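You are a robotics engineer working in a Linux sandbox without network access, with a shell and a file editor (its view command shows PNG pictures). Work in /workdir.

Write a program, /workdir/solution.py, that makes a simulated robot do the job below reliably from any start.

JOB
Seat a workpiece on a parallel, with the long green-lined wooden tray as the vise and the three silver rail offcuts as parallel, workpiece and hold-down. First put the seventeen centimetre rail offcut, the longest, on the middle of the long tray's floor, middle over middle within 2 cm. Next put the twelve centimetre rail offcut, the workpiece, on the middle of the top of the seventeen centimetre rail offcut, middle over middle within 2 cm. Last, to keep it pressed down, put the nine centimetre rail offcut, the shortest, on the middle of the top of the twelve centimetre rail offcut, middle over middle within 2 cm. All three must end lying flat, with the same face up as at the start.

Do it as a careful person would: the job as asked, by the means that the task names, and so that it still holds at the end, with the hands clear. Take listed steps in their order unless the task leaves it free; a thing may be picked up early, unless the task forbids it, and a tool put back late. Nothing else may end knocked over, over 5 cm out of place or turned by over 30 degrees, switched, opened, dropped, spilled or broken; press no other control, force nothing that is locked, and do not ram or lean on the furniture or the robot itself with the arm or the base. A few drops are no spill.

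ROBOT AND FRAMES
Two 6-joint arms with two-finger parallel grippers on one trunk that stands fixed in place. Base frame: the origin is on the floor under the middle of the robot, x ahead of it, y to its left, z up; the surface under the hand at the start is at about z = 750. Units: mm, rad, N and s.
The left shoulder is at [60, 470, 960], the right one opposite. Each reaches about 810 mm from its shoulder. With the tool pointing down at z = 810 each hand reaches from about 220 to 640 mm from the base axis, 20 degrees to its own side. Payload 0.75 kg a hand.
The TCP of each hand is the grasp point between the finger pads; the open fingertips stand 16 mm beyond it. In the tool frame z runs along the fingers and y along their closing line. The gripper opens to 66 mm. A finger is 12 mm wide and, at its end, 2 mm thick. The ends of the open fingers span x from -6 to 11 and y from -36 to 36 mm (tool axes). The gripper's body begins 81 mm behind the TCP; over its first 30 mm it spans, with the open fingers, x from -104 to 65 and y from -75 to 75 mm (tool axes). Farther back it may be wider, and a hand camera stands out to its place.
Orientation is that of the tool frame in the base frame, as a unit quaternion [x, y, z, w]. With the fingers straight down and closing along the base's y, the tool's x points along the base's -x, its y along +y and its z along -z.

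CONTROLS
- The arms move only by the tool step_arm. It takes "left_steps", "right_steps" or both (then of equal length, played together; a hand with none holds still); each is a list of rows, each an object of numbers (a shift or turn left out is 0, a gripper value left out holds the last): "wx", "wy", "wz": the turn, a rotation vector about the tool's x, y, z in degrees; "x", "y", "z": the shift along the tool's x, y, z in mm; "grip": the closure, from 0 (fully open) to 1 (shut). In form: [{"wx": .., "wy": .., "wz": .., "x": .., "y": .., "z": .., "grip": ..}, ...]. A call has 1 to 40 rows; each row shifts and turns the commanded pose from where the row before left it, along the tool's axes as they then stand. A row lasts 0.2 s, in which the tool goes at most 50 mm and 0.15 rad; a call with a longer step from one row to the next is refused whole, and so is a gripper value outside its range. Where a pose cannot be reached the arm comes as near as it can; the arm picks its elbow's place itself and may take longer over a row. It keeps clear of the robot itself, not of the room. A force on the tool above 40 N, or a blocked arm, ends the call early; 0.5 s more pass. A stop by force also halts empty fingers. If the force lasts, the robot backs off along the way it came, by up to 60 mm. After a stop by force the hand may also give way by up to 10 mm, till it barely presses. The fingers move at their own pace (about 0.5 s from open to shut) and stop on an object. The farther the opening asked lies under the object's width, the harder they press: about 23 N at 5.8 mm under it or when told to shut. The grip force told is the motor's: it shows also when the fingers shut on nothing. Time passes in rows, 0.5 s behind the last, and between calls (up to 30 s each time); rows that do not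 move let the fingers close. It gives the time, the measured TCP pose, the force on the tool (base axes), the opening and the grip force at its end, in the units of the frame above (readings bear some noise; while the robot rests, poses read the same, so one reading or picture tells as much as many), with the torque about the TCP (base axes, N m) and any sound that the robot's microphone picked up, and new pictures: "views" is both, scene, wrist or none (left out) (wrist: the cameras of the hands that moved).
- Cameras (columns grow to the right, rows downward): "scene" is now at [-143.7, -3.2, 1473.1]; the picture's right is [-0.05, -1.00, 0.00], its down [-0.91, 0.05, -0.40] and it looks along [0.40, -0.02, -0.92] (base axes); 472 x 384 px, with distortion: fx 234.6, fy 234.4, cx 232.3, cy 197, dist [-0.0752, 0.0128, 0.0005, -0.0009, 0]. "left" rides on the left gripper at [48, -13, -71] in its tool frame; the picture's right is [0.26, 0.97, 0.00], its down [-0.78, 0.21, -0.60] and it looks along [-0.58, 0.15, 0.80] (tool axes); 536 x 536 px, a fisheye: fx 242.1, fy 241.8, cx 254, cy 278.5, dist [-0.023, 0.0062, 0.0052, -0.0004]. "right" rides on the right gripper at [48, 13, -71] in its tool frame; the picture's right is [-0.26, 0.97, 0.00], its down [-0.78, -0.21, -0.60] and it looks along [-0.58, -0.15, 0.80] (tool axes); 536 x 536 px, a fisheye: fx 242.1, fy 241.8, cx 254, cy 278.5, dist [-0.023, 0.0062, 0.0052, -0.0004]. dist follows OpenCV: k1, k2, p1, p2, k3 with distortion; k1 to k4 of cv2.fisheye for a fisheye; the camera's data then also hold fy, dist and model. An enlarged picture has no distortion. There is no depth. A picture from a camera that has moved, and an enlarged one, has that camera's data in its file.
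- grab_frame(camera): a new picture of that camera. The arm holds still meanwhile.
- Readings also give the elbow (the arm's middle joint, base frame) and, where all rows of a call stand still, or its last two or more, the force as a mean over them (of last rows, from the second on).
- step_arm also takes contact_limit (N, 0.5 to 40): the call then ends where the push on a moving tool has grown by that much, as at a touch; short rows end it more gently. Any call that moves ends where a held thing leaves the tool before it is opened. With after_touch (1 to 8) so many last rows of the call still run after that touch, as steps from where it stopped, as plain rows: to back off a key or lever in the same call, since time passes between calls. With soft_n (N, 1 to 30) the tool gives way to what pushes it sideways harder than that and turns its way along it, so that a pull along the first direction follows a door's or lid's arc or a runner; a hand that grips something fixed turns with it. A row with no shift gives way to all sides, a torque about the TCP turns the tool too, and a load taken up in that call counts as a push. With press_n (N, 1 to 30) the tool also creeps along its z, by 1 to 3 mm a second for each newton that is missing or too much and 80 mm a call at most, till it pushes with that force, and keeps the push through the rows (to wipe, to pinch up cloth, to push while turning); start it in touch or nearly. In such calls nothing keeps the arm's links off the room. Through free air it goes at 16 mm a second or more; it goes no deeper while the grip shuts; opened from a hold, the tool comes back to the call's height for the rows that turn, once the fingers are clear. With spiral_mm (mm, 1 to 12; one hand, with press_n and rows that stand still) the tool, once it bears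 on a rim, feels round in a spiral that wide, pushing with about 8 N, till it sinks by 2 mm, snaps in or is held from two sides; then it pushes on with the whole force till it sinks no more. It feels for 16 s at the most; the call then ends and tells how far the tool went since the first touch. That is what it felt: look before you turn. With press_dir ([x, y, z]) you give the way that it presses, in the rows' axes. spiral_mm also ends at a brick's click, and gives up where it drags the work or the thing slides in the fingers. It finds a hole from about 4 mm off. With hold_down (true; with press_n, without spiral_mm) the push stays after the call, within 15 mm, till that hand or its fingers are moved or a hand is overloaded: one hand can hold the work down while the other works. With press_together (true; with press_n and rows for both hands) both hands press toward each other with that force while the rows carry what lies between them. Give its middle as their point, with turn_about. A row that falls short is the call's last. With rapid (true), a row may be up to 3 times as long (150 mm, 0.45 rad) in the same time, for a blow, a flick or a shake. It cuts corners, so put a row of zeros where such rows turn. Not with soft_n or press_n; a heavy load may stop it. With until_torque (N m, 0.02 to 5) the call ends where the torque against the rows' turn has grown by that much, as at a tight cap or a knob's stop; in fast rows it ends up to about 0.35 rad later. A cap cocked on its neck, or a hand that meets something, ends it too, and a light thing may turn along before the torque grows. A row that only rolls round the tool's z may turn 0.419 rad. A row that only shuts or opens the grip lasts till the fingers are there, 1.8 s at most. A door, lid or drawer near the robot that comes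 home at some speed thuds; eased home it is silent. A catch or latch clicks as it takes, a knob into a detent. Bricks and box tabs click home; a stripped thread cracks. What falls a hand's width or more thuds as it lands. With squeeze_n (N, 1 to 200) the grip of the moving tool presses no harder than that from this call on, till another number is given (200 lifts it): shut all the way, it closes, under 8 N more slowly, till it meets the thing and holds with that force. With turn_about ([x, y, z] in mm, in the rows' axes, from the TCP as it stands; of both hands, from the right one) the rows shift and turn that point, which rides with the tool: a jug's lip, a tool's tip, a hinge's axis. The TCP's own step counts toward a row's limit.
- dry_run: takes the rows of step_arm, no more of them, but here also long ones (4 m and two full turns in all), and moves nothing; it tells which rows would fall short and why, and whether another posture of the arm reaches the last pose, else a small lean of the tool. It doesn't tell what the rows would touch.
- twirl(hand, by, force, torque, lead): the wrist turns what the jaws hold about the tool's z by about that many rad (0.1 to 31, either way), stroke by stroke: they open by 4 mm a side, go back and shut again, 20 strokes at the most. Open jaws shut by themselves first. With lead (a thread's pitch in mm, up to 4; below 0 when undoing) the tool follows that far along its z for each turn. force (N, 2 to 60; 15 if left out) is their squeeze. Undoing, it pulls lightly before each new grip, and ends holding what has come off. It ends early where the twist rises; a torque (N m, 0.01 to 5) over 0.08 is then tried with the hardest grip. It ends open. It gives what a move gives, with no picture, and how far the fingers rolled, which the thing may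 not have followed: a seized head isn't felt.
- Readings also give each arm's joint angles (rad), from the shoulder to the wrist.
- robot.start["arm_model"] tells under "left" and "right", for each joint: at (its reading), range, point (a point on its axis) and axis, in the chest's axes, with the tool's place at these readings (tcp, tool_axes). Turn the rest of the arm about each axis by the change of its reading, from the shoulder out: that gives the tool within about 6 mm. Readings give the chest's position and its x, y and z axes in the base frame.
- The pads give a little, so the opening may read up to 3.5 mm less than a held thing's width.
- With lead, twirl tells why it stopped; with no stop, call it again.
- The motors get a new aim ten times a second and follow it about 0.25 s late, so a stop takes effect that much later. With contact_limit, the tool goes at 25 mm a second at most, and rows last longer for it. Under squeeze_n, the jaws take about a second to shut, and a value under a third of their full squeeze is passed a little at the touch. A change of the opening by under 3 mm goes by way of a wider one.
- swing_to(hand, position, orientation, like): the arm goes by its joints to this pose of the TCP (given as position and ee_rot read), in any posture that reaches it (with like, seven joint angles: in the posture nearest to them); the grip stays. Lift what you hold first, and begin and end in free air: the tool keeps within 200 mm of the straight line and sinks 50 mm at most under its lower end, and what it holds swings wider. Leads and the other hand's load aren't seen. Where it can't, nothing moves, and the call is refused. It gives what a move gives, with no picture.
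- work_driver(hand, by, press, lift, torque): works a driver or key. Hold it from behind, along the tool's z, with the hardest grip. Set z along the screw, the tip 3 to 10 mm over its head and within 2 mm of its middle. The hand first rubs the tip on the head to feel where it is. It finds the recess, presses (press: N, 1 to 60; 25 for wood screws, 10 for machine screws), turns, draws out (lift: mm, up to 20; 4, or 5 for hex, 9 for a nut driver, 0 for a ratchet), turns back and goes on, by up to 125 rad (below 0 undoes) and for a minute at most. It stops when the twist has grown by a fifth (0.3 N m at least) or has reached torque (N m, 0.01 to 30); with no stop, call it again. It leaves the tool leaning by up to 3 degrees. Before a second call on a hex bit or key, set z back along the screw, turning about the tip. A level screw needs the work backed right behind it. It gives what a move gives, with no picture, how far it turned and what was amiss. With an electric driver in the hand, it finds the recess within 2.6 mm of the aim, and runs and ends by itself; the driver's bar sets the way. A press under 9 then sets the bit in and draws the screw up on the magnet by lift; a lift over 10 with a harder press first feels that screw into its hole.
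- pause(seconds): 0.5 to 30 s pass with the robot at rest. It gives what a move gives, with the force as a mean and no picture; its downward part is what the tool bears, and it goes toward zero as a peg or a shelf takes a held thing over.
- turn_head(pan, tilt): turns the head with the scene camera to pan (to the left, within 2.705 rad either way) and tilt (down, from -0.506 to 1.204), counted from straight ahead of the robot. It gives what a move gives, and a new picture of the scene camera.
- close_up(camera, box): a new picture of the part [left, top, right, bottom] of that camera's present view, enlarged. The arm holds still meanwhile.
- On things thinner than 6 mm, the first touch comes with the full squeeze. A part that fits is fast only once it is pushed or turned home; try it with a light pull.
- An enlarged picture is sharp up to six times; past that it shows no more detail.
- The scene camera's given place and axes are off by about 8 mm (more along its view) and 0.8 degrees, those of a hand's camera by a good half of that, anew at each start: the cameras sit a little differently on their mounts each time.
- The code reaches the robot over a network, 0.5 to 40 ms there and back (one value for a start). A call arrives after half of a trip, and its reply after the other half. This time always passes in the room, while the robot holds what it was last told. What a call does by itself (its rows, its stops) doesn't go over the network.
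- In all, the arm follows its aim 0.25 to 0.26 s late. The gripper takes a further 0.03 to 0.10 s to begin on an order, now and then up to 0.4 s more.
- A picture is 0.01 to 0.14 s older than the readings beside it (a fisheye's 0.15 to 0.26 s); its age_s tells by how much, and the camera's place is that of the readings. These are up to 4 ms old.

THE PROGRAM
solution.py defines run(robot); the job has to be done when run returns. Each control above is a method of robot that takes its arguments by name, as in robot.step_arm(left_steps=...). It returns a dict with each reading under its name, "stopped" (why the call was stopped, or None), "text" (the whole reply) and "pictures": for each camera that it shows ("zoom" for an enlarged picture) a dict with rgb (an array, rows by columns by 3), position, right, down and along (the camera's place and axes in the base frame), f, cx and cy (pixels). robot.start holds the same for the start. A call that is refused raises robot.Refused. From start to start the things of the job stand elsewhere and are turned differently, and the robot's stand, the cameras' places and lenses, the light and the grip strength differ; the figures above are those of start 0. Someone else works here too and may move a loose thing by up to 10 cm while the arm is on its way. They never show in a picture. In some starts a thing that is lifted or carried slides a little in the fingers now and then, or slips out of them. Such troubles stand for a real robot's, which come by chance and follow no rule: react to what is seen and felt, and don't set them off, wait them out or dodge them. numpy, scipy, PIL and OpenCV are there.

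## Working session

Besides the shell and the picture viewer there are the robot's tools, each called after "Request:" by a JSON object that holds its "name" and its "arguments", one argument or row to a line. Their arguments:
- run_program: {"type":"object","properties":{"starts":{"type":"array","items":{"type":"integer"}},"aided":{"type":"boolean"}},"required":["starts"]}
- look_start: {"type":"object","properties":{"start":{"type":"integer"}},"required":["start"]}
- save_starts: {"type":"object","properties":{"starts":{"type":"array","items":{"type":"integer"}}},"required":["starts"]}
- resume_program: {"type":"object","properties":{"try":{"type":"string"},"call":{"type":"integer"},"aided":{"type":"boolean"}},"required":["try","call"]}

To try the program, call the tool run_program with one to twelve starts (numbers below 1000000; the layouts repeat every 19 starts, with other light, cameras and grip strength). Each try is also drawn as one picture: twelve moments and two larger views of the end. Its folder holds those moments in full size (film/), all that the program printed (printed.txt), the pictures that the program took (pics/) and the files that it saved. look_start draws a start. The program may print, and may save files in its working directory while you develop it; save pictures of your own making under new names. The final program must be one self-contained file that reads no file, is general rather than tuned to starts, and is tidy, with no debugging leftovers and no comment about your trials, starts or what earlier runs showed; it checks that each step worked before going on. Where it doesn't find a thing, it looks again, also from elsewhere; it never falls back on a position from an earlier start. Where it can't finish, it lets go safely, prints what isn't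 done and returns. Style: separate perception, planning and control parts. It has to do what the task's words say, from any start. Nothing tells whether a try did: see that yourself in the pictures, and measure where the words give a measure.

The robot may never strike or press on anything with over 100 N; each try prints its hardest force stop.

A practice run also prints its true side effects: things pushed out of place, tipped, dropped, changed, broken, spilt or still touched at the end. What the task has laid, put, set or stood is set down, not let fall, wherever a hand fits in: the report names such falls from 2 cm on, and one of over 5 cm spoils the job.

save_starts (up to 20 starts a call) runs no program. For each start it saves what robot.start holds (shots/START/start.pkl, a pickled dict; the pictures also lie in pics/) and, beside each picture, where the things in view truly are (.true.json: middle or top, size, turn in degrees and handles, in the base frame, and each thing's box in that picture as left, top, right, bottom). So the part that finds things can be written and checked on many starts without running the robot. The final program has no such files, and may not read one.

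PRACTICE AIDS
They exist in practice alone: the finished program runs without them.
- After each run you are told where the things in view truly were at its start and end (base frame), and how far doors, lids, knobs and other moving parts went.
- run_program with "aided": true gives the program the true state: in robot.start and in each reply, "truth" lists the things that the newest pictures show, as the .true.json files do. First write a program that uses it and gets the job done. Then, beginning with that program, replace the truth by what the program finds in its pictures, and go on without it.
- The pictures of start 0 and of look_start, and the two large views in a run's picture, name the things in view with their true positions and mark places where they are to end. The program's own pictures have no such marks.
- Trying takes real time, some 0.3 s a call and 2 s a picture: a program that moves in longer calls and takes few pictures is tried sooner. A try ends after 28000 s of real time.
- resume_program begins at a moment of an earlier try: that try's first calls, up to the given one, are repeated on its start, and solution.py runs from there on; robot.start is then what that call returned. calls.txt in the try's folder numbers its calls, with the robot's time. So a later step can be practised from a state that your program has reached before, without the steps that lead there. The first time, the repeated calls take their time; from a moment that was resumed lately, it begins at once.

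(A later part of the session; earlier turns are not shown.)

```bash
cd /workdir; sed -n 1,380p dev/p3_ctrl.py
```

```text
# ------------------------------------------------------------------------------ control

APPROACH_WIDTH = 40.0               # the opening with which the fingers go down beside a rail
RELEASE_WIDTH = 54.0
FIRM = 30.0                         # N; the squeeze that squares a rail, and feels it land
LIGHT = 7.0                         # N; ample to carry a rail, and hardly flicks one that slips
SAFE_Z = 885.0                      # the empty hand travels at or above this height
STILL = [{}] * 3                    # rows in which the arm comes to rest
STEADY, SLOW = (20.0, 0.09), (8.0, 0.04)    # mm and rad in a row
PARK = (300.0, 400.0, 1030.0)       # for the left hand; out of the head camera's way
HEAD_TILES = ((410, 0), (410, -320), (410, 320))
LOOKOUTS = ((270, 0), (340, -270), (340, 270), (460, 0), (490, -270), (490, 270))
VIEWPOINTS = ((0, 0, 180), (-70, 0, 210), (0, 0, 240), (0, 55, 210), (0, -55, 210), (70, 0, 210))
SLOPES = np.array([0, -15, 15, -30, 30, -45, 45]) * DEG     # at which a fallen rail is sought
MOST_ROUNDS = 20


class Friction:
    """How far each joint's aim must lead it: an offset, and a drag in the way it moves."""
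    SCATTER = np.array([2, 4, 8, 3, 5, 4]) / 1000       # of the lead, from move to move
    LEAST_MOVE = np.array([2, 3, 2, 2, 2, 2]) / 1000

    def __init__(self, chain):
        self.chain = chain
        self.values = np.array([(0, 3), (-29, 21), (-6, 8), (0, 3), (0, 3), (0, 3)]) / 1000
        doubt = np.array([(3, 3), (10, 8), (8, 5), (5, 3), (5, 3), (5, 3)]) / 1000
        self.doubt = np.array([np.diag(row ** 2) for row in doubt])

    def _terms(self, joints, way):
        """What offset and drag are multiplied by; the shoulder bears more at a long reach."""
        load = np.hypot(*(self.chain.pose(joints)[:2, 3] - self.chain.shoulder[:2])) / 500
        terms = np.column_stack([np.ones(len(way)), way])
        terms[SHOULDER] *= load, 0.4 + 0.6 * load
        return terms

    def lead(self, joints, way):
        return (self._terms(joints, way) * self.values).sum(axis=1)

    def aims(self, joints, aim, path):
        """The aims that lead the joints along the path, and the way that each moved last."""
        reached, aim, way, aims = joints.copy(), aim.copy(), np.zeros(len(joints)), []
        for waypoint in path:
            moving = np.abs(waypoint - reached) > self.LEAST_MOVE
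            way[moving] = np.sign(waypoint - reached)[moving]
            reached[moving] = waypoint[moving]
            aim[moving] = (waypoint + self.lead(waypoint, way))[moving]
            aims.append(aim.copy())
        return aims, way

    def learn(self, before, joints, aim, way):
        """A Kalman step with the lead that is left after a free move."""
        travel = np.abs(joints - before)[[SHOULDER, ELBOW]].max()
        drift = np.diag((np.array([0.008, 0.002]) * (travel + 0.12)) ** 2)
        for joint in np.flatnonzero(way):
            doubt, terms = self.doubt[joint] + drift, self._terms(joints, way)[joint]
            gain = doubt @ terms / (terms @ doubt @ terms + self.SCATTER[joint] ** 2)
            self.values[joint] += gain * (aim[joint] - joints[joint] - terms @ self.values[joint])
            self.values[joint, 1] = max(self.values[joint, 1], 0)
            self.doubt[joint] = doubt - np.outer(gain, terms @ doubt)


class Arm:
    """One soft arm. Its poses are those of the fingers, corrected by what its camera saw."""

    def __init__(self, robot, side):
        self.robot, self.side = robot, side
        start = robot.start
        turn = Rotation.from_matrix(np.array(start["chest axes"]).T).as_rotvec()
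        self.chain = Chain(start["arm_model"][side], make_pose(start["chest position"], turn))
        self.friction = Friction(self.chain)
        self.forget()
        self.parked = False
        self.held = None            # the pose of a gripped rail, in the hand's frame
        self.way = []               # that rail's poses, from the place where it lay on
        self.returns = 0            # how often it was to go back there
        self.falls = 0              # how often a rail has left the fingers
        self._note(start)
        self.aim, self.aim_known = self.joints, False

    def forget(self):
        """Drops the corrections that the camera gave."""
        self.mount, self.tilt, self.rise = np.eye(4), np.eye(4), 0.0
        self.fingers_seen = False

    def _note(self, reply):
        turn = Rotation.from_quat(reply[f"{self.side}_ee_rot"]).as_rotvec()
        self.reading = make_pose(reply[f"{self.side}_position"], turn)
        self.width = reply[f"{self.side}_width"]
        told = np.array(reply[f"{self.side}_joint angles"])[self.chain.live]
        solved = self.chain.solve(self.reading, told)
        self.joints = told if solved is None else solved

    @property
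    def tool(self):
        pose = self.tilt @ self.reading
        pose[:3, 3] = self.reading[:3, 3] + (0, 0, self.rise)
        return pose

    @property
    def hand(self):
        return self.tool @ self.mount

    @property
    def rail(self):
        return self.hand @ self.held

    def posture(self, hand, seed=None, room=0.03):
        """The joint angles that put the hand there, or None."""
        tool = hand @ inverse(self.mount)
        reading = self.tilt.T @ tool
        reading[:3, 3] = tool[:3, 3] - (0, 0, self.rise)
        joints = self.chain.solve(reading, self.chain.rest if seed is None else seed)
        return joints if self.chain.allows(joints, room) else None

    def _reach(self, hand, seed=None):
        joints = self.posture(hand, seed)
        if joints is None:
            raise Trouble(f"the {self.side} arm does not reach {np.round(hand[:3, 3])}")
        return joints

    def _straight(self, hands, pace):
        postures = [self.joints]
        for start, goal in zip([self.hand, *hands], hands):
            for waypoint in straight_path(start, goal, *pace):
                postures.append(self._reach(waypoint, postures[-1]))
        return postures[1:]

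    def _swing(self, hand, step, turn_step):
        goal, way = self._reach(hand), np.linalg.norm(hand[:3, 3] - self.hand[:3, 3])
        count = 1 + int(max(way / step, np.abs(goal - self.joints).max() / turn_step))
        return list(np.linspace(self.joints, goal, count + 1)[1:])

    def _rows(self, aims, step, turn_step):
        poses = [self.chain.pose(self.aim)]
        for aim in aims:
            poses += straight_path(poses[-1], self.chain.pose(aim), step, turn_step)
        rows = []
        for before, after in zip(poses, poses[1:]):
            change = inverse(before) @ after
            values = [*change[:3, 3], *np.degrees(turn_between(np.eye(4), change))]
            rows.append(dict(zip(("x", "y", "z", "wx", "wy", "wz"), map(float, values))))
        return rows

    def _heed(self, reply):
        """Takes in the reply to a move. A stop leaves the aim known only roughly."""
        self._note(reply)
        if reply["stopped"]:
            self.aim, self.aim_known = self._idle_aim(), False
            raise Trouble(f"the {self.side} arm was stopped ({reply['stopped']})")

    def _play(self, rows, views="none", **options):
        for first in range(0, len(rows), 40):
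            steps = {f"{self.side}_steps": rows[first:first + 40]}
            reply = self.robot.step_arm(views=views, **steps, **options)
            self._heed(reply)
        return reply

    def _follow(self, path, free=True):
        """Leads the joints along a path. After a free move the friction is known better."""
        before, height = self.joints, self.reading[2, 3]
        aims, way = self.friction.aims(before, self.aim, path)
        rows, self.aim, self.parked = self._rows(aims, 48, 0.145), aims[-1], False
        self._play(rows + STILL)
        if not free:
            return
        wanted = self.chain.pose(path[-1])[:3, 3]
        if np.linalg.norm(wanted - self.reading[:3, 3]) > 35:
            self._aim_anew()
            raise Trouble(f"the {self.side} arm does not follow")
        if self.aim_known:
            self.friction.learn(before, self.joints, self.aim, way)
        if wanted[2] < min(height, self.reading[2, 3], SAFE_Z - 50) - 10:
            raise Trouble(f"something holds the {self.side} hand up")

    def _idle_aim(self):
        """The aim that just bears the arm where it is."""
        return self.joints + self.friction.lead(self.joints, np.zeros(len(self.joints)))

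    def _aim_anew(self):
        """An absolute move to where the arm is. Only this makes the aim exactly known."""
        aim, like = self._idle_aim(), np.zeros(7)
        pose, like[self.chain.live] = self.chain.pose(aim), aim
        turn = Rotation.from_matrix(pose[:3, :3]).as_quat()
        self._heed(self.robot.swing_to(hand=self.side, position=pose[:3, 3].tolist(),
                                       orientation=turn.tolist(), like=like.tolist()))
        self.aim, self.aim_known = aim, True

    def relax(self, lead=None):
        """Takes the aim back to the idle one, or to this lead, so that nothing is pressed."""
        aim = self._idle_aim() if lead is None else self.joints + lead
        rows, self.aim = self._rows([aim], 48, 0.145), aim
        self._play(rows + STILL)

    def miss(self, hand):
        """How far the hand is from this pose; across the fingers counts most."""
        return np.linalg.norm(carry(inverse(hand), self.hand[:3, 3]) * (0.5, 1, 0.67))

    def move(self, hand, pace, tolerance, via=()):
        """Moves the hand straight to this pose and corrects what the soft joints leave."""
        for hands in ([*via, hand], [hand], [hand]):
            self._follow(self._straight(hands, pace))
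            if self.miss(hand) < tolerance:
                return
        if self.miss(hand) > tolerance + 6:
            raise Trouble(f"the {self.side} hand does not get to {np.round(hand[:3, 3])}")

    def bring(self, rail, pace, tolerance, via=()):
        """Moves the gripped rail to this pose."""
        hand = inverse(self.held)
        self.move(rail @ hand, pace, tolerance, [pose @ hand for pose in via])

    def shift(self, hand, pace):
        """Moves the hand straight to about this pose, which may begin or end in touch."""
        self._follow(self._straight([hand], pace), free=False)

    def withdraw(self, z, pace=STEADY):
        """Backs the hand off along its fingers to this height, or as far as the arm reaches."""
        for height in np.arange(z - self.hand[2, 3], 10, -10):
            goal = self.hand @ make_pose((0, 0, height / self.hand[2, 2]))
            if self.posture(goal, self.joints) is not None:
                self.shift(goal, pace)
                return

    def travel(self, hand):
        """Takes the empty hand up and over to a high pose, by its joints."""
        self.withdraw(SAFE_Z)
        self._follow(self._swing(hand, 35, 0.1))

    def park(self):
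        """Takes the hand out of the way."""
        if self.parked:
            return
        self.travel(make_pose(np.array(PARK) * (1, np.sign(self.chain.shoulder[1]), 1)) @ DOWN)
        self._aim_anew()
        self.jaws(APPROACH_WIDTH)
        self.parked = True

    def keeps_clear(self, route):
        """Whether the robot lets the hand take this route, and go a little nearer and lower."""
        path = self._swing(route[0], 400, 1.0)
        for hand in route[1:]:
            path.append(self.posture(make_pose((-3, 0, -4)) @ hand, path[-1]))
            if path[-1] is None:
                return False
        reply = self.robot.dry_run(**{f"{self.side}_steps": self._rows(path, 1000, 2)})
        return "fall short" not in reply["text"]

    def jaws(self, width):
        if abs(width - self.width) > 2:
            self._play([{"grip": 1 - width / JAW_MAX}, {}], squeeze_n=FIRM)

    def squeeze(self, force):
        self._play([{}], squeeze_n=force)

    def lower(self, rail, depth=14):
        """Lowers the gripped rail through this pose. Tells whether something came to bear it.

        A joint that sticks feels like a touch; so an early touch must stand a harder push.
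        """
        self.squeeze(FIRM)
        free_lead = self.aim - self.joints
        for height in np.arange(4, -depth - 1, -2.0):
            goal, before = raised(rail @ inverse(self.held), height), self.hand[2, 3]
            self.shift(goal, (4, 0.02))
            sunk, left = before - self.hand[2, 3], self.hand[2, 3] - goal[2, 3]
            if sunk > 1:
                free_lead = self.aim - self.joints
            elif left > 2.5 + 2 * np.clip(height + left, 0, 4):
                self.relax(free_lead)
                return True
        return False

    def set_down(self, rail, width):
        if not self.lower(rail):
            raise Trouble("nothing bears the rail where it should rest")
        self.release(width)

    def release(self, width):
        self.jaws(width)
        self.held = None
        self.withdraw(self.hand[2, 3] + 30, SLOW)
        self.withdraw(self.hand[2, 3] + 40)

    def take_back(self):
        """Carries the gripped rail back its way, to just over the pose that it gives."""
        rest, *way = self.way
        back = way[np.argmin([distance(self.rail, pose) for pose in way])::-1]
        self.shift(raised(self.hand, max(back[0][2, 3] - self.rail[2, 3], 0)), SLOW)
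        if not self.aim_known:
            self._aim_anew()
        self.bring(back[-1], STEADY, 3, back[:-1])
        self.bring(rest @ make_pose((0, 0, 2 * HOVER_GAP)), SLOW, 2)
        return rest

    def let_go(self):
        """Frees the hand, and tells where its rail is.

        One still gripped goes back to where it lay or, if that keeps failing, straight down.
        """
        self._play(STILL)
        if self.width > SIDE - 6:
            self.returns += 1
            rest = self.take_back() if self.returns <= 3 else raised(self.rail, -4)
            self.lower(rest, rest[2, 3] - TABLE_Z + 4)
            rest = self.rail
            self.release(APPROACH_WIDTH)
        else:
            rest, self.held = at_height(self.rail, TABLE_Z + HALF), None
            self.falls += 1
        return levelled(rest)

    def look(self):
        """A view from the hand's camera, with the fingers masked."""
        view = View(self._play([{}], views="wrist")["pictures"][self.side])
        view.pose = self.tool @ inverse(self.reading) @ view.pose
        if not self.fingers_seen and self.held is None:
            fingers = see_fingers(view, self.tool, self.width)
            if fingers is not None:
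                self.mount, self.fingers_seen = inverse(self.tool) @ fingers, True
        hide_fingers(view, self.hand, self.width)
        return view

    def true_up(self, view, tray):
        """Corrects the hand and its view so that the tray, as seen, stands level at its height."""
        to_tool = inverse(self.tool)
        self.tilt = make_pose(turn=turn_between(tray, levelled(tray))) @ self.tilt
        self.rise += FLOOR_Z - (self.tool @ to_tool @ tray)[2, 3]
        view.pose = self.tool @ to_tool @ view.pose
        return levelled(self.tool @ to_tool @ tray)


class Job:
    """What is known of the bench, and the steps that build the stack."""

    def __init__(self, robot):
        self.robot = robot
        self.arms = [Arm(robot, "left"), Arm(robot, "right")]
        self.tray = None
        self.tray_seen_by = None    # each arm sees it a few mm elsewhere
        self.level = 0              # how many rails are seated
        self.seats = [make_pose((0, 0, HALF))]      # by level, in the tray's frame
        self.stack_in_doubt = False
        self.loose = {}             # the other rails' poses, by length
        self.vacant = []            # where the head saw a rail and a hand found none
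        self.attempts = [0] * len(LENGTHS)          # by level
        self.balked = None          # the arm that found no way to move the rail that is due

    @property
    def done(self):
        return self.level == len(LENGTHS)

    @property
    def length(self):
        """The length of the rail that is due."""
        return LENGTHS[self.level]

    @property
    def falls(self):
        return sum(arm.falls for arm in self.arms)

    @property
    def detours(self):
        """How many ways to pass over in the due step: what fails twice is done another way."""
        return self.attempts[self.level] // 2

    def park(self):
        for arm in self.arms:
            arm.park()

    def nearest(self, point):
        """The arms, the one whose shoulder is nearer to this point first."""
        return sorted(self.arms, key=lambda arm: np.linalg.norm(arm.chain.shoulder[:2] - point))

    # -- finding things

    def hand_view(self, arm, point, height=180):
        for other in self.arms:
            if other is not arm:
```

```bash
cd /workdir; sed -n 380,720p dev/p3_ctrl.py
```

```text
            if other is not arm:
                other.park()
        hand = vantage(arm, point, height)
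        if hand is None:
            raise Trouble(f"the {arm.side} hand cannot look at {np.round(point)}")
        arm.travel(hand)
        return arm.look()

    def views_around(self, arm, place):
        """Views of a place from above and then from its sides, as far as the arm reaches."""
        for x, y, height in np.roll(VIEWPOINTS, -self.detours, axis=0):
            point = carry(place, (x, y, 0))[:2]
            if vantage(arm, point, height) is not None:
                yield self.hand_view(arm, point, height)

    def head_views(self):
        """Enlarged views around each of HEAD_TILES."""
        self.park()
        whole = View(self.robot.turn_head(pan=0.0, tilt=0.95)["pictures"]["scene"])
        for x, y in HEAD_TILES:
            corners = whole.project(grid((x - 240, x + 240), (y - 240, y + 240), [TABLE_Z]))
            corners = np.clip(corners, 0, whole.light.shape[::-1])
            box = [int(value) for value in (*corners.min(axis=0), *corners.max(axis=0))]
            yield View(self.robot.close_up(camera="scene", box=box)["pictures"]["zoom"])

    def survey(self):
        """Finds the tray and the loose rails with the head, and what is missing with the hands."""
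        self.loose = {}
        for point, view in zip(HEAD_TILES, self.head_views()):
            self.scan(view, point, 260)
        for point in LOOKOUTS:
            if self.tray is None or self.length not in self.loose:
                self.scan(self.hand_view(self.nearest(point)[0], point, 240), point, 200)
        if self.tray is None:
            raise Trouble("the tray is nowhere to be seen")
        if self.length not in self.loose:
            self.stack_in_doubt, self.vacant = True, []
            raise Trouble(f"the {self.length} mm rail is nowhere to be seen")

    def free_spots(self):
        """The places next to the tray where the head sees room for the rail that is due."""
        views = list(self.head_views())
        trays = (find_tray(view, self.tray[:2, 3], 200, (10, 0.3 * DEG)) for view in views)
        tray = next((aligned(tray, self.tray) for tray in trays if tray is not None), None)
        if tray is None:
            self.tray = None
            raise Trouble("the tray is not where it was")
        return [self.tray @ spot for spot in spots_around_tray() if any(
            is_bare(view, raised(tray @ spot, -HALF), self.length / 2 + 12, SPOT_GAP - 12)
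            for view in views)]

    def rails_in(self, view, middle, reach, lengths):
        """The loose rails around middle. A hand's view is also searched on the stack and aslant."""
        tops, slopes = [TABLE_Z + SIDE + 2], SLOPES[:1]
        if view.fisheye:
            tops += [FLOOR_Z + SIDE * (n + 2) for n in range(self.level)]
            slopes = SLOPES if self.falls else slopes
        found = find_rails(view, middle, reach, tops, lengths, slopes)
        return {length: resting(pose) for length, pose in found.items()}

    def due_in(self, view, place, reach):
        """The pose of the rail that is due, if the view shows it around this place."""
        return self.rails_in(view, place[:2, 3], reach, [self.length]).get(self.length)

    def scan(self, view, middle, reach):
        if self.tray is None:
            tray = find_tray(view, middle, reach, (10, (4 if view.fisheye else 0.3) * DEG))
            if tray is not None:
                self.tray, self.tray_seen_by = at_height(tray, FLOOR_Z), None
        missing = [length for length in LENGTHS[self.level:] if length not in self.loose]
        for length, pose in self.rails_in(view, middle, reach, missing).items():
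            if view.fisheye or all(distance(pose, place) > 30 for place in self.vacant):
                self.loose[length] = at_height(pose, TABLE_Z + HALF)

    def tray_in(self, view, needs_end=True):
        """The tray's pose in a hand's view, or None."""
        slack = 8, 3 * DEG
        tray = fit_tray(view, self.tray, slack, (10, 6, 3, 2), needs_end)
        return find_tray(view, self.tray[:2, 3], 240, slack) if tray is None else tray

    def note_tray(self, arm, view, tray):
        """Takes the tray's pose from a hand's view, and corrects the hand by it."""
        if tray is None:
            self.tray = None
            raise Trouble("the tray is not where it was")
        self.tray, self.tray_seen_by = aligned(arm.true_up(view, tray), self.tray), arm

    def see_tray(self, arm, view):
        self.note_tray(arm, view, self.tray_in(view))

    def see_held(self, arm):
        """Measures how the rail sits in the fingers. Gives the view, with the rail masked."""
        view = arm.look()
        rail = track_rail(view, arm.rail, self.length, GRIPPED)
        if rail is None:
            raise Trouble("the rail does not sit in the fingers as it should")
        arm.held = inverse(arm.hand) @ rail
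        hide_rail(view, rail, self.length)
        return view

    def see_loose(self, arm):
        """Takes a close look at the rail that is due, from one side or another."""
        place = self.loose.pop(self.length)
        for view in self.views_around(arm, place):
            rail = self.due_in(view, place, 170)
            if rail is not None:
                self.loose[self.length] = rail
                return
        self.vacant.append(place)
        self.stack_in_doubt |= distance(place, self.tray) < TRAY_HALF[0]
        raise Trouble("the rail is not where it was")

    def follow_rail(self, plan, play):
        """Looks again at the rail under the hand."""
        view = plan.arm.look()
        rail = self.due_in(view, plan.start, 120)
        if rail is None:
            rail = track_rail(view, plan.start, self.length, play)
        if rail is None:
            raise Trouble("the rail is not seen under the hand")
        if distance(rail, plan.start) > 25:
            self.loose[self.length] = rail
            raise Trouble("the rail lies elsewhere now")
        plan.start = aligned(resting(rail), plan.start)

    def check_seat(self, view, level):
        """Whether the view shows the rail of this level seated; it then tops the stack."""
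        seat = self.tray @ self.seats[level]
        rail = find_stacked(view, seat, LENGTHS[level])
        if rail is None or not is_seated(rail, seat):
            return False
        above = at_height(inverse(self.tray) @ rail, self.seats[level][2, 3] + SIDE)
        self.seats[level + 1:level + 2] = [above]
        self.level, self.stack_in_doubt = level + 1, False
        return True

    def review_stack(self):
        """Looks how much of the stack stands. The doubt stays while the rail due lies on it."""
        arm = self.nearest(self.tray[:2, 3])[0]
        levels = [level for level, length in enumerate(LENGTHS[:len(self.seats)])
                  if distance(self.loose.get(length, self.tray), self.tray) < 40]
        for view in islice(self.views_around(arm, self.tray), 4):
            self.see_tray(arm, view)
            if any(self.check_seat(view, level) for level in reversed(levels)):
                return
            rail = self.due_in(view, self.tray, 170)
            if rail is not None and (self.level == 0 or rail[2, 3] > FLOOR_Z + HALF + 7):
                self.loose[self.length], self.stack_in_doubt = rail, self.level > 0
                return
        self.level, self.stack_in_doubt = 0, False

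    # -- the steps

    def advance(self):
        """One round of work: sorts out what a setback left unclear, and moves the rail due."""
        if any(arm.held is not None for arm in self.arms):
            self.leave()
        if self.tray is None:
            self.survey()
        if self.stack_in_doubt:
            self.review_stack()
        if self.done:
            return
        if self.length not in self.loose:
            self.survey()
        covered = self.stack_in_doubt
        plan = self.choose_plan(aside=covered)
        spot = inverse(self.tray) @ plan.goal
        plan = self.approach(plan)
        self.grip(plan)
        self.stack_in_doubt = True
        self.lift(plan)
        if plan.to_seat:
            self.put_on_stack(plan)
        else:
            self.put_aside(plan, spot)
            self.stack_in_doubt = covered

    def choose_plan(self, aside):
        """Plans the way of the rail that is due: to its seat, or to a spot beside the tray."""
        def ends():
            start = self.loose[self.length]
            low = max(TABLE_Z + HALF - start[2, 3], 0)
            return raised(start, low), self.tray @ self.seats[self.level]

        def direct(room):
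            return transfers([arm], start, seat, seat, room)

        def relayed(room):
            return relays(arm, self.arms, start, self.free_spots(), seat, room)

        start, seat = ends()
        arms = [arm for arm in self.nearest(start[:2, 3])
                if arm is not self.balked and vantage(arm, start[:2, 3], 180) is not None]
        arms = arms or self.nearest(start[:2, 3])
        arm = next((plan.arm for plan in transfers(arms, start, seat, seat)), arms[0])
        if self.tray_seen_by is not arm:
            self.see_tray(arm, self.hand_view(arm, self.tray[:2, 3]))
        self.see_loose(arm)
        start, seat = ends()
        passed = self.detours
        self.attempts[self.level] += 1
        kinds = (relayed, direct) if aside else (direct, relayed)
        for room, ways in product((ROOM, LEAST_ROOM), kinds):
            plan = first_workable(ways(room), passed)
            if plan is not None:
                self.balked = None
                return plan
        self.balked = arm
        raise Trouble(f"the {arm.side} arm has no way to move the rail")

    def steer(self, plan, back, tolerance):
        """Brings the hand, by its camera, in line with its grip on the rail and so far back."""
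        for _ in range(4):
            plan.arm.move(plan.hand(plan.taken, back), STEADY, 0.75 * tolerance)
            self.follow_rail(plan, LYING)
            if plan.arm.miss(plan.hand(plan.taken, back)) < tolerance:
                return

    def approach(self, plan):
        """Takes the hand over the rail that is due. Gives the plan, suited to what it sees."""
        del self.loose[self.length]
        plan.arm.travel(plan.hand(plan.taken, APPROACH))
        plan.arm.jaws(APPROACH_WIDTH)
        self.steer(plan, 55, 8.0)
        return first_workable([plan]) or plan

    def grip(self, plan):
        """Steers the fingers around the middle of the rail that is due, and shuts them.

        Next to the tray's rim a fingertip may land on it; the rail is then gripped higher up.
        """
        arm = plan.arm
        self.steer(plan, 28, 2.0 - abs(plan.lean))
        arm.move(plan.hand(plan.taken, 10), SLOW, 2.0)
        arm.shift(plan.hand(plan.taken), SLOW)
        arm.relax()
        self.follow_rail(plan, GRIPPED)
        if min(arm.miss(plan.hand(plan.taken, back)) for back in (0, 5)) > 4.5:
            raise Trouble("the fingers are not around the rail's middle")
        arm.jaws(0)
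        if not SIDE - 4 < arm.width < SIDE * (1 + abs(plan.lean)) + 4:
            width = arm.width
            arm.release(APPROACH_WIDTH)
            raise Trouble(f"the fingers shut to {width:.0f} mm, which is not the rail")

    def lift(self, plan):
        """Lifts the gripped rail a little, and checks that it sits well in the fingers."""
        arm = plan.arm
        arm.held = inverse(plan.hand(np.eye(4)))
        arm.held[[0, 2], 3] = carry(inverse(arm.hand), plan.start[:3, 3])[[0, 2]]
        arm.way, arm.returns, depth = [plan.taken, *plan.way()], 0, arm.held[2, 3]
        arm.withdraw(arm.hand[2, 3] + 16, SLOW)
        arm.squeeze(LIGHT)
        arm.bring(arm.way[1], STEADY, 5)
        if arm.width > SIDE + 2:
            raise Trouble("the rail is not square to the fingers")
        self.see_held(arm)
        if arm.held[2, 3] > depth + 10:
            raise Trouble("the rail has slid to the fingertips")

    def carry_over(self, plan, place):
        """Carries the rail over this place in the tray's frame, wherever the tray now stands."""
        arm = plan.arm
        arm.bring(arm.way[-1], STEADY, 6, arm.way[2:-1])
        view = self.see_held(arm)
        if self.tray_in(view, plan.to_seat) is None:
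            arm.bring(arm.way[-1] @ make_pose((-25, 0, 10)), STEADY, 6)
            view = self.see_held(arm)
        self.note_tray(arm, view, self.tray_in(view, plan.to_seat))
        goal = aligned(self.tray @ place, plan.goal)
        arm.bring(at_height(goal, plan.aloft(plan.goal)[2, 3]), STEADY, 4)

    def put_on_stack(self, plan):
        arm, seat = plan.arm, self.seats[self.level]

        def goal():
            return aligned(self.tray @ seat, plan.goal)

        self.carry_over(plan, seat)
        for _ in range(5):
            arm.bring(raised(goal(), HOVER_GAP), SLOW, 1.5)
            view = self.see_held(arm)
            tray = fit_tray(view, self.tray, (3, 0.7 * DEG), (10, 6, 3, 2), needs_end=False)
            self.note_tray(arm, view, tray)
            if misalignment(arm.rail, goal()) < 2:
                break
        if misalignment(arm.rail, goal()) > 4:
            raise Trouble("the rail does not come to rest over its seat")
        if self.level and is_missing(view, raised(goal(), -SIDE), LENGTHS[self.level - 1]):
            raise Trouble("the rail below has left its seat")
        arm.set_down(goal(), RELEASE_WIDTH)
        view = arm.look()
        self.see_tray(arm, view)
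        if not self.check_seat(view, self.level):
            raise Trouble(f"the {self.length} mm rail is not on its seat")

    def put_aside(self, plan, spot):
        self.carry_over(plan, spot)
        arm, goal = plan.arm, aligned(self.tray @ spot, plan.goal)
        arm.bring(raised(goal, HOVER_GAP), SLOW, 2)
        arm.set_down(goal, APPROACH_WIDTH)
        self.loose[self.length] = goal

    def leave(self):
        """Frees the hands and takes them clear. Any further work begins with a fresh look."""
        for arm in self.arms:
            if arm.held is not None:
                self.loose[self.length] = arm.let_go()
        self.tray_seen_by = None
        for arm in self.arms:
            arm.park()
            arm.forget()


def run(robot):
    job = Job(robot)

    def attempt(step):
        try:
            step()
        except Exception as trouble:        # whatever it is, the hands must still be freed
            print(f"Setback: {trouble}.")
            return False
        return True

    for _ in range(MOST_ROUNDS):
        if not job.done and not attempt(job.advance):
            attempt(job.leave)
    if not any(attempt(job.leave) for _ in range(3)):
        print("Not done: the hands could not be taken clear.")
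    for length in LENGTHS[job.level:]:
        print(f"Not done: the {length} mm rail is not seated.")
    if job.done:
        print("The three rails are stacked in the middle of the tray.")
    if job.falls:
        print("Not confirmed: that a rail which fell has the same face up; its faces look alike.")
```

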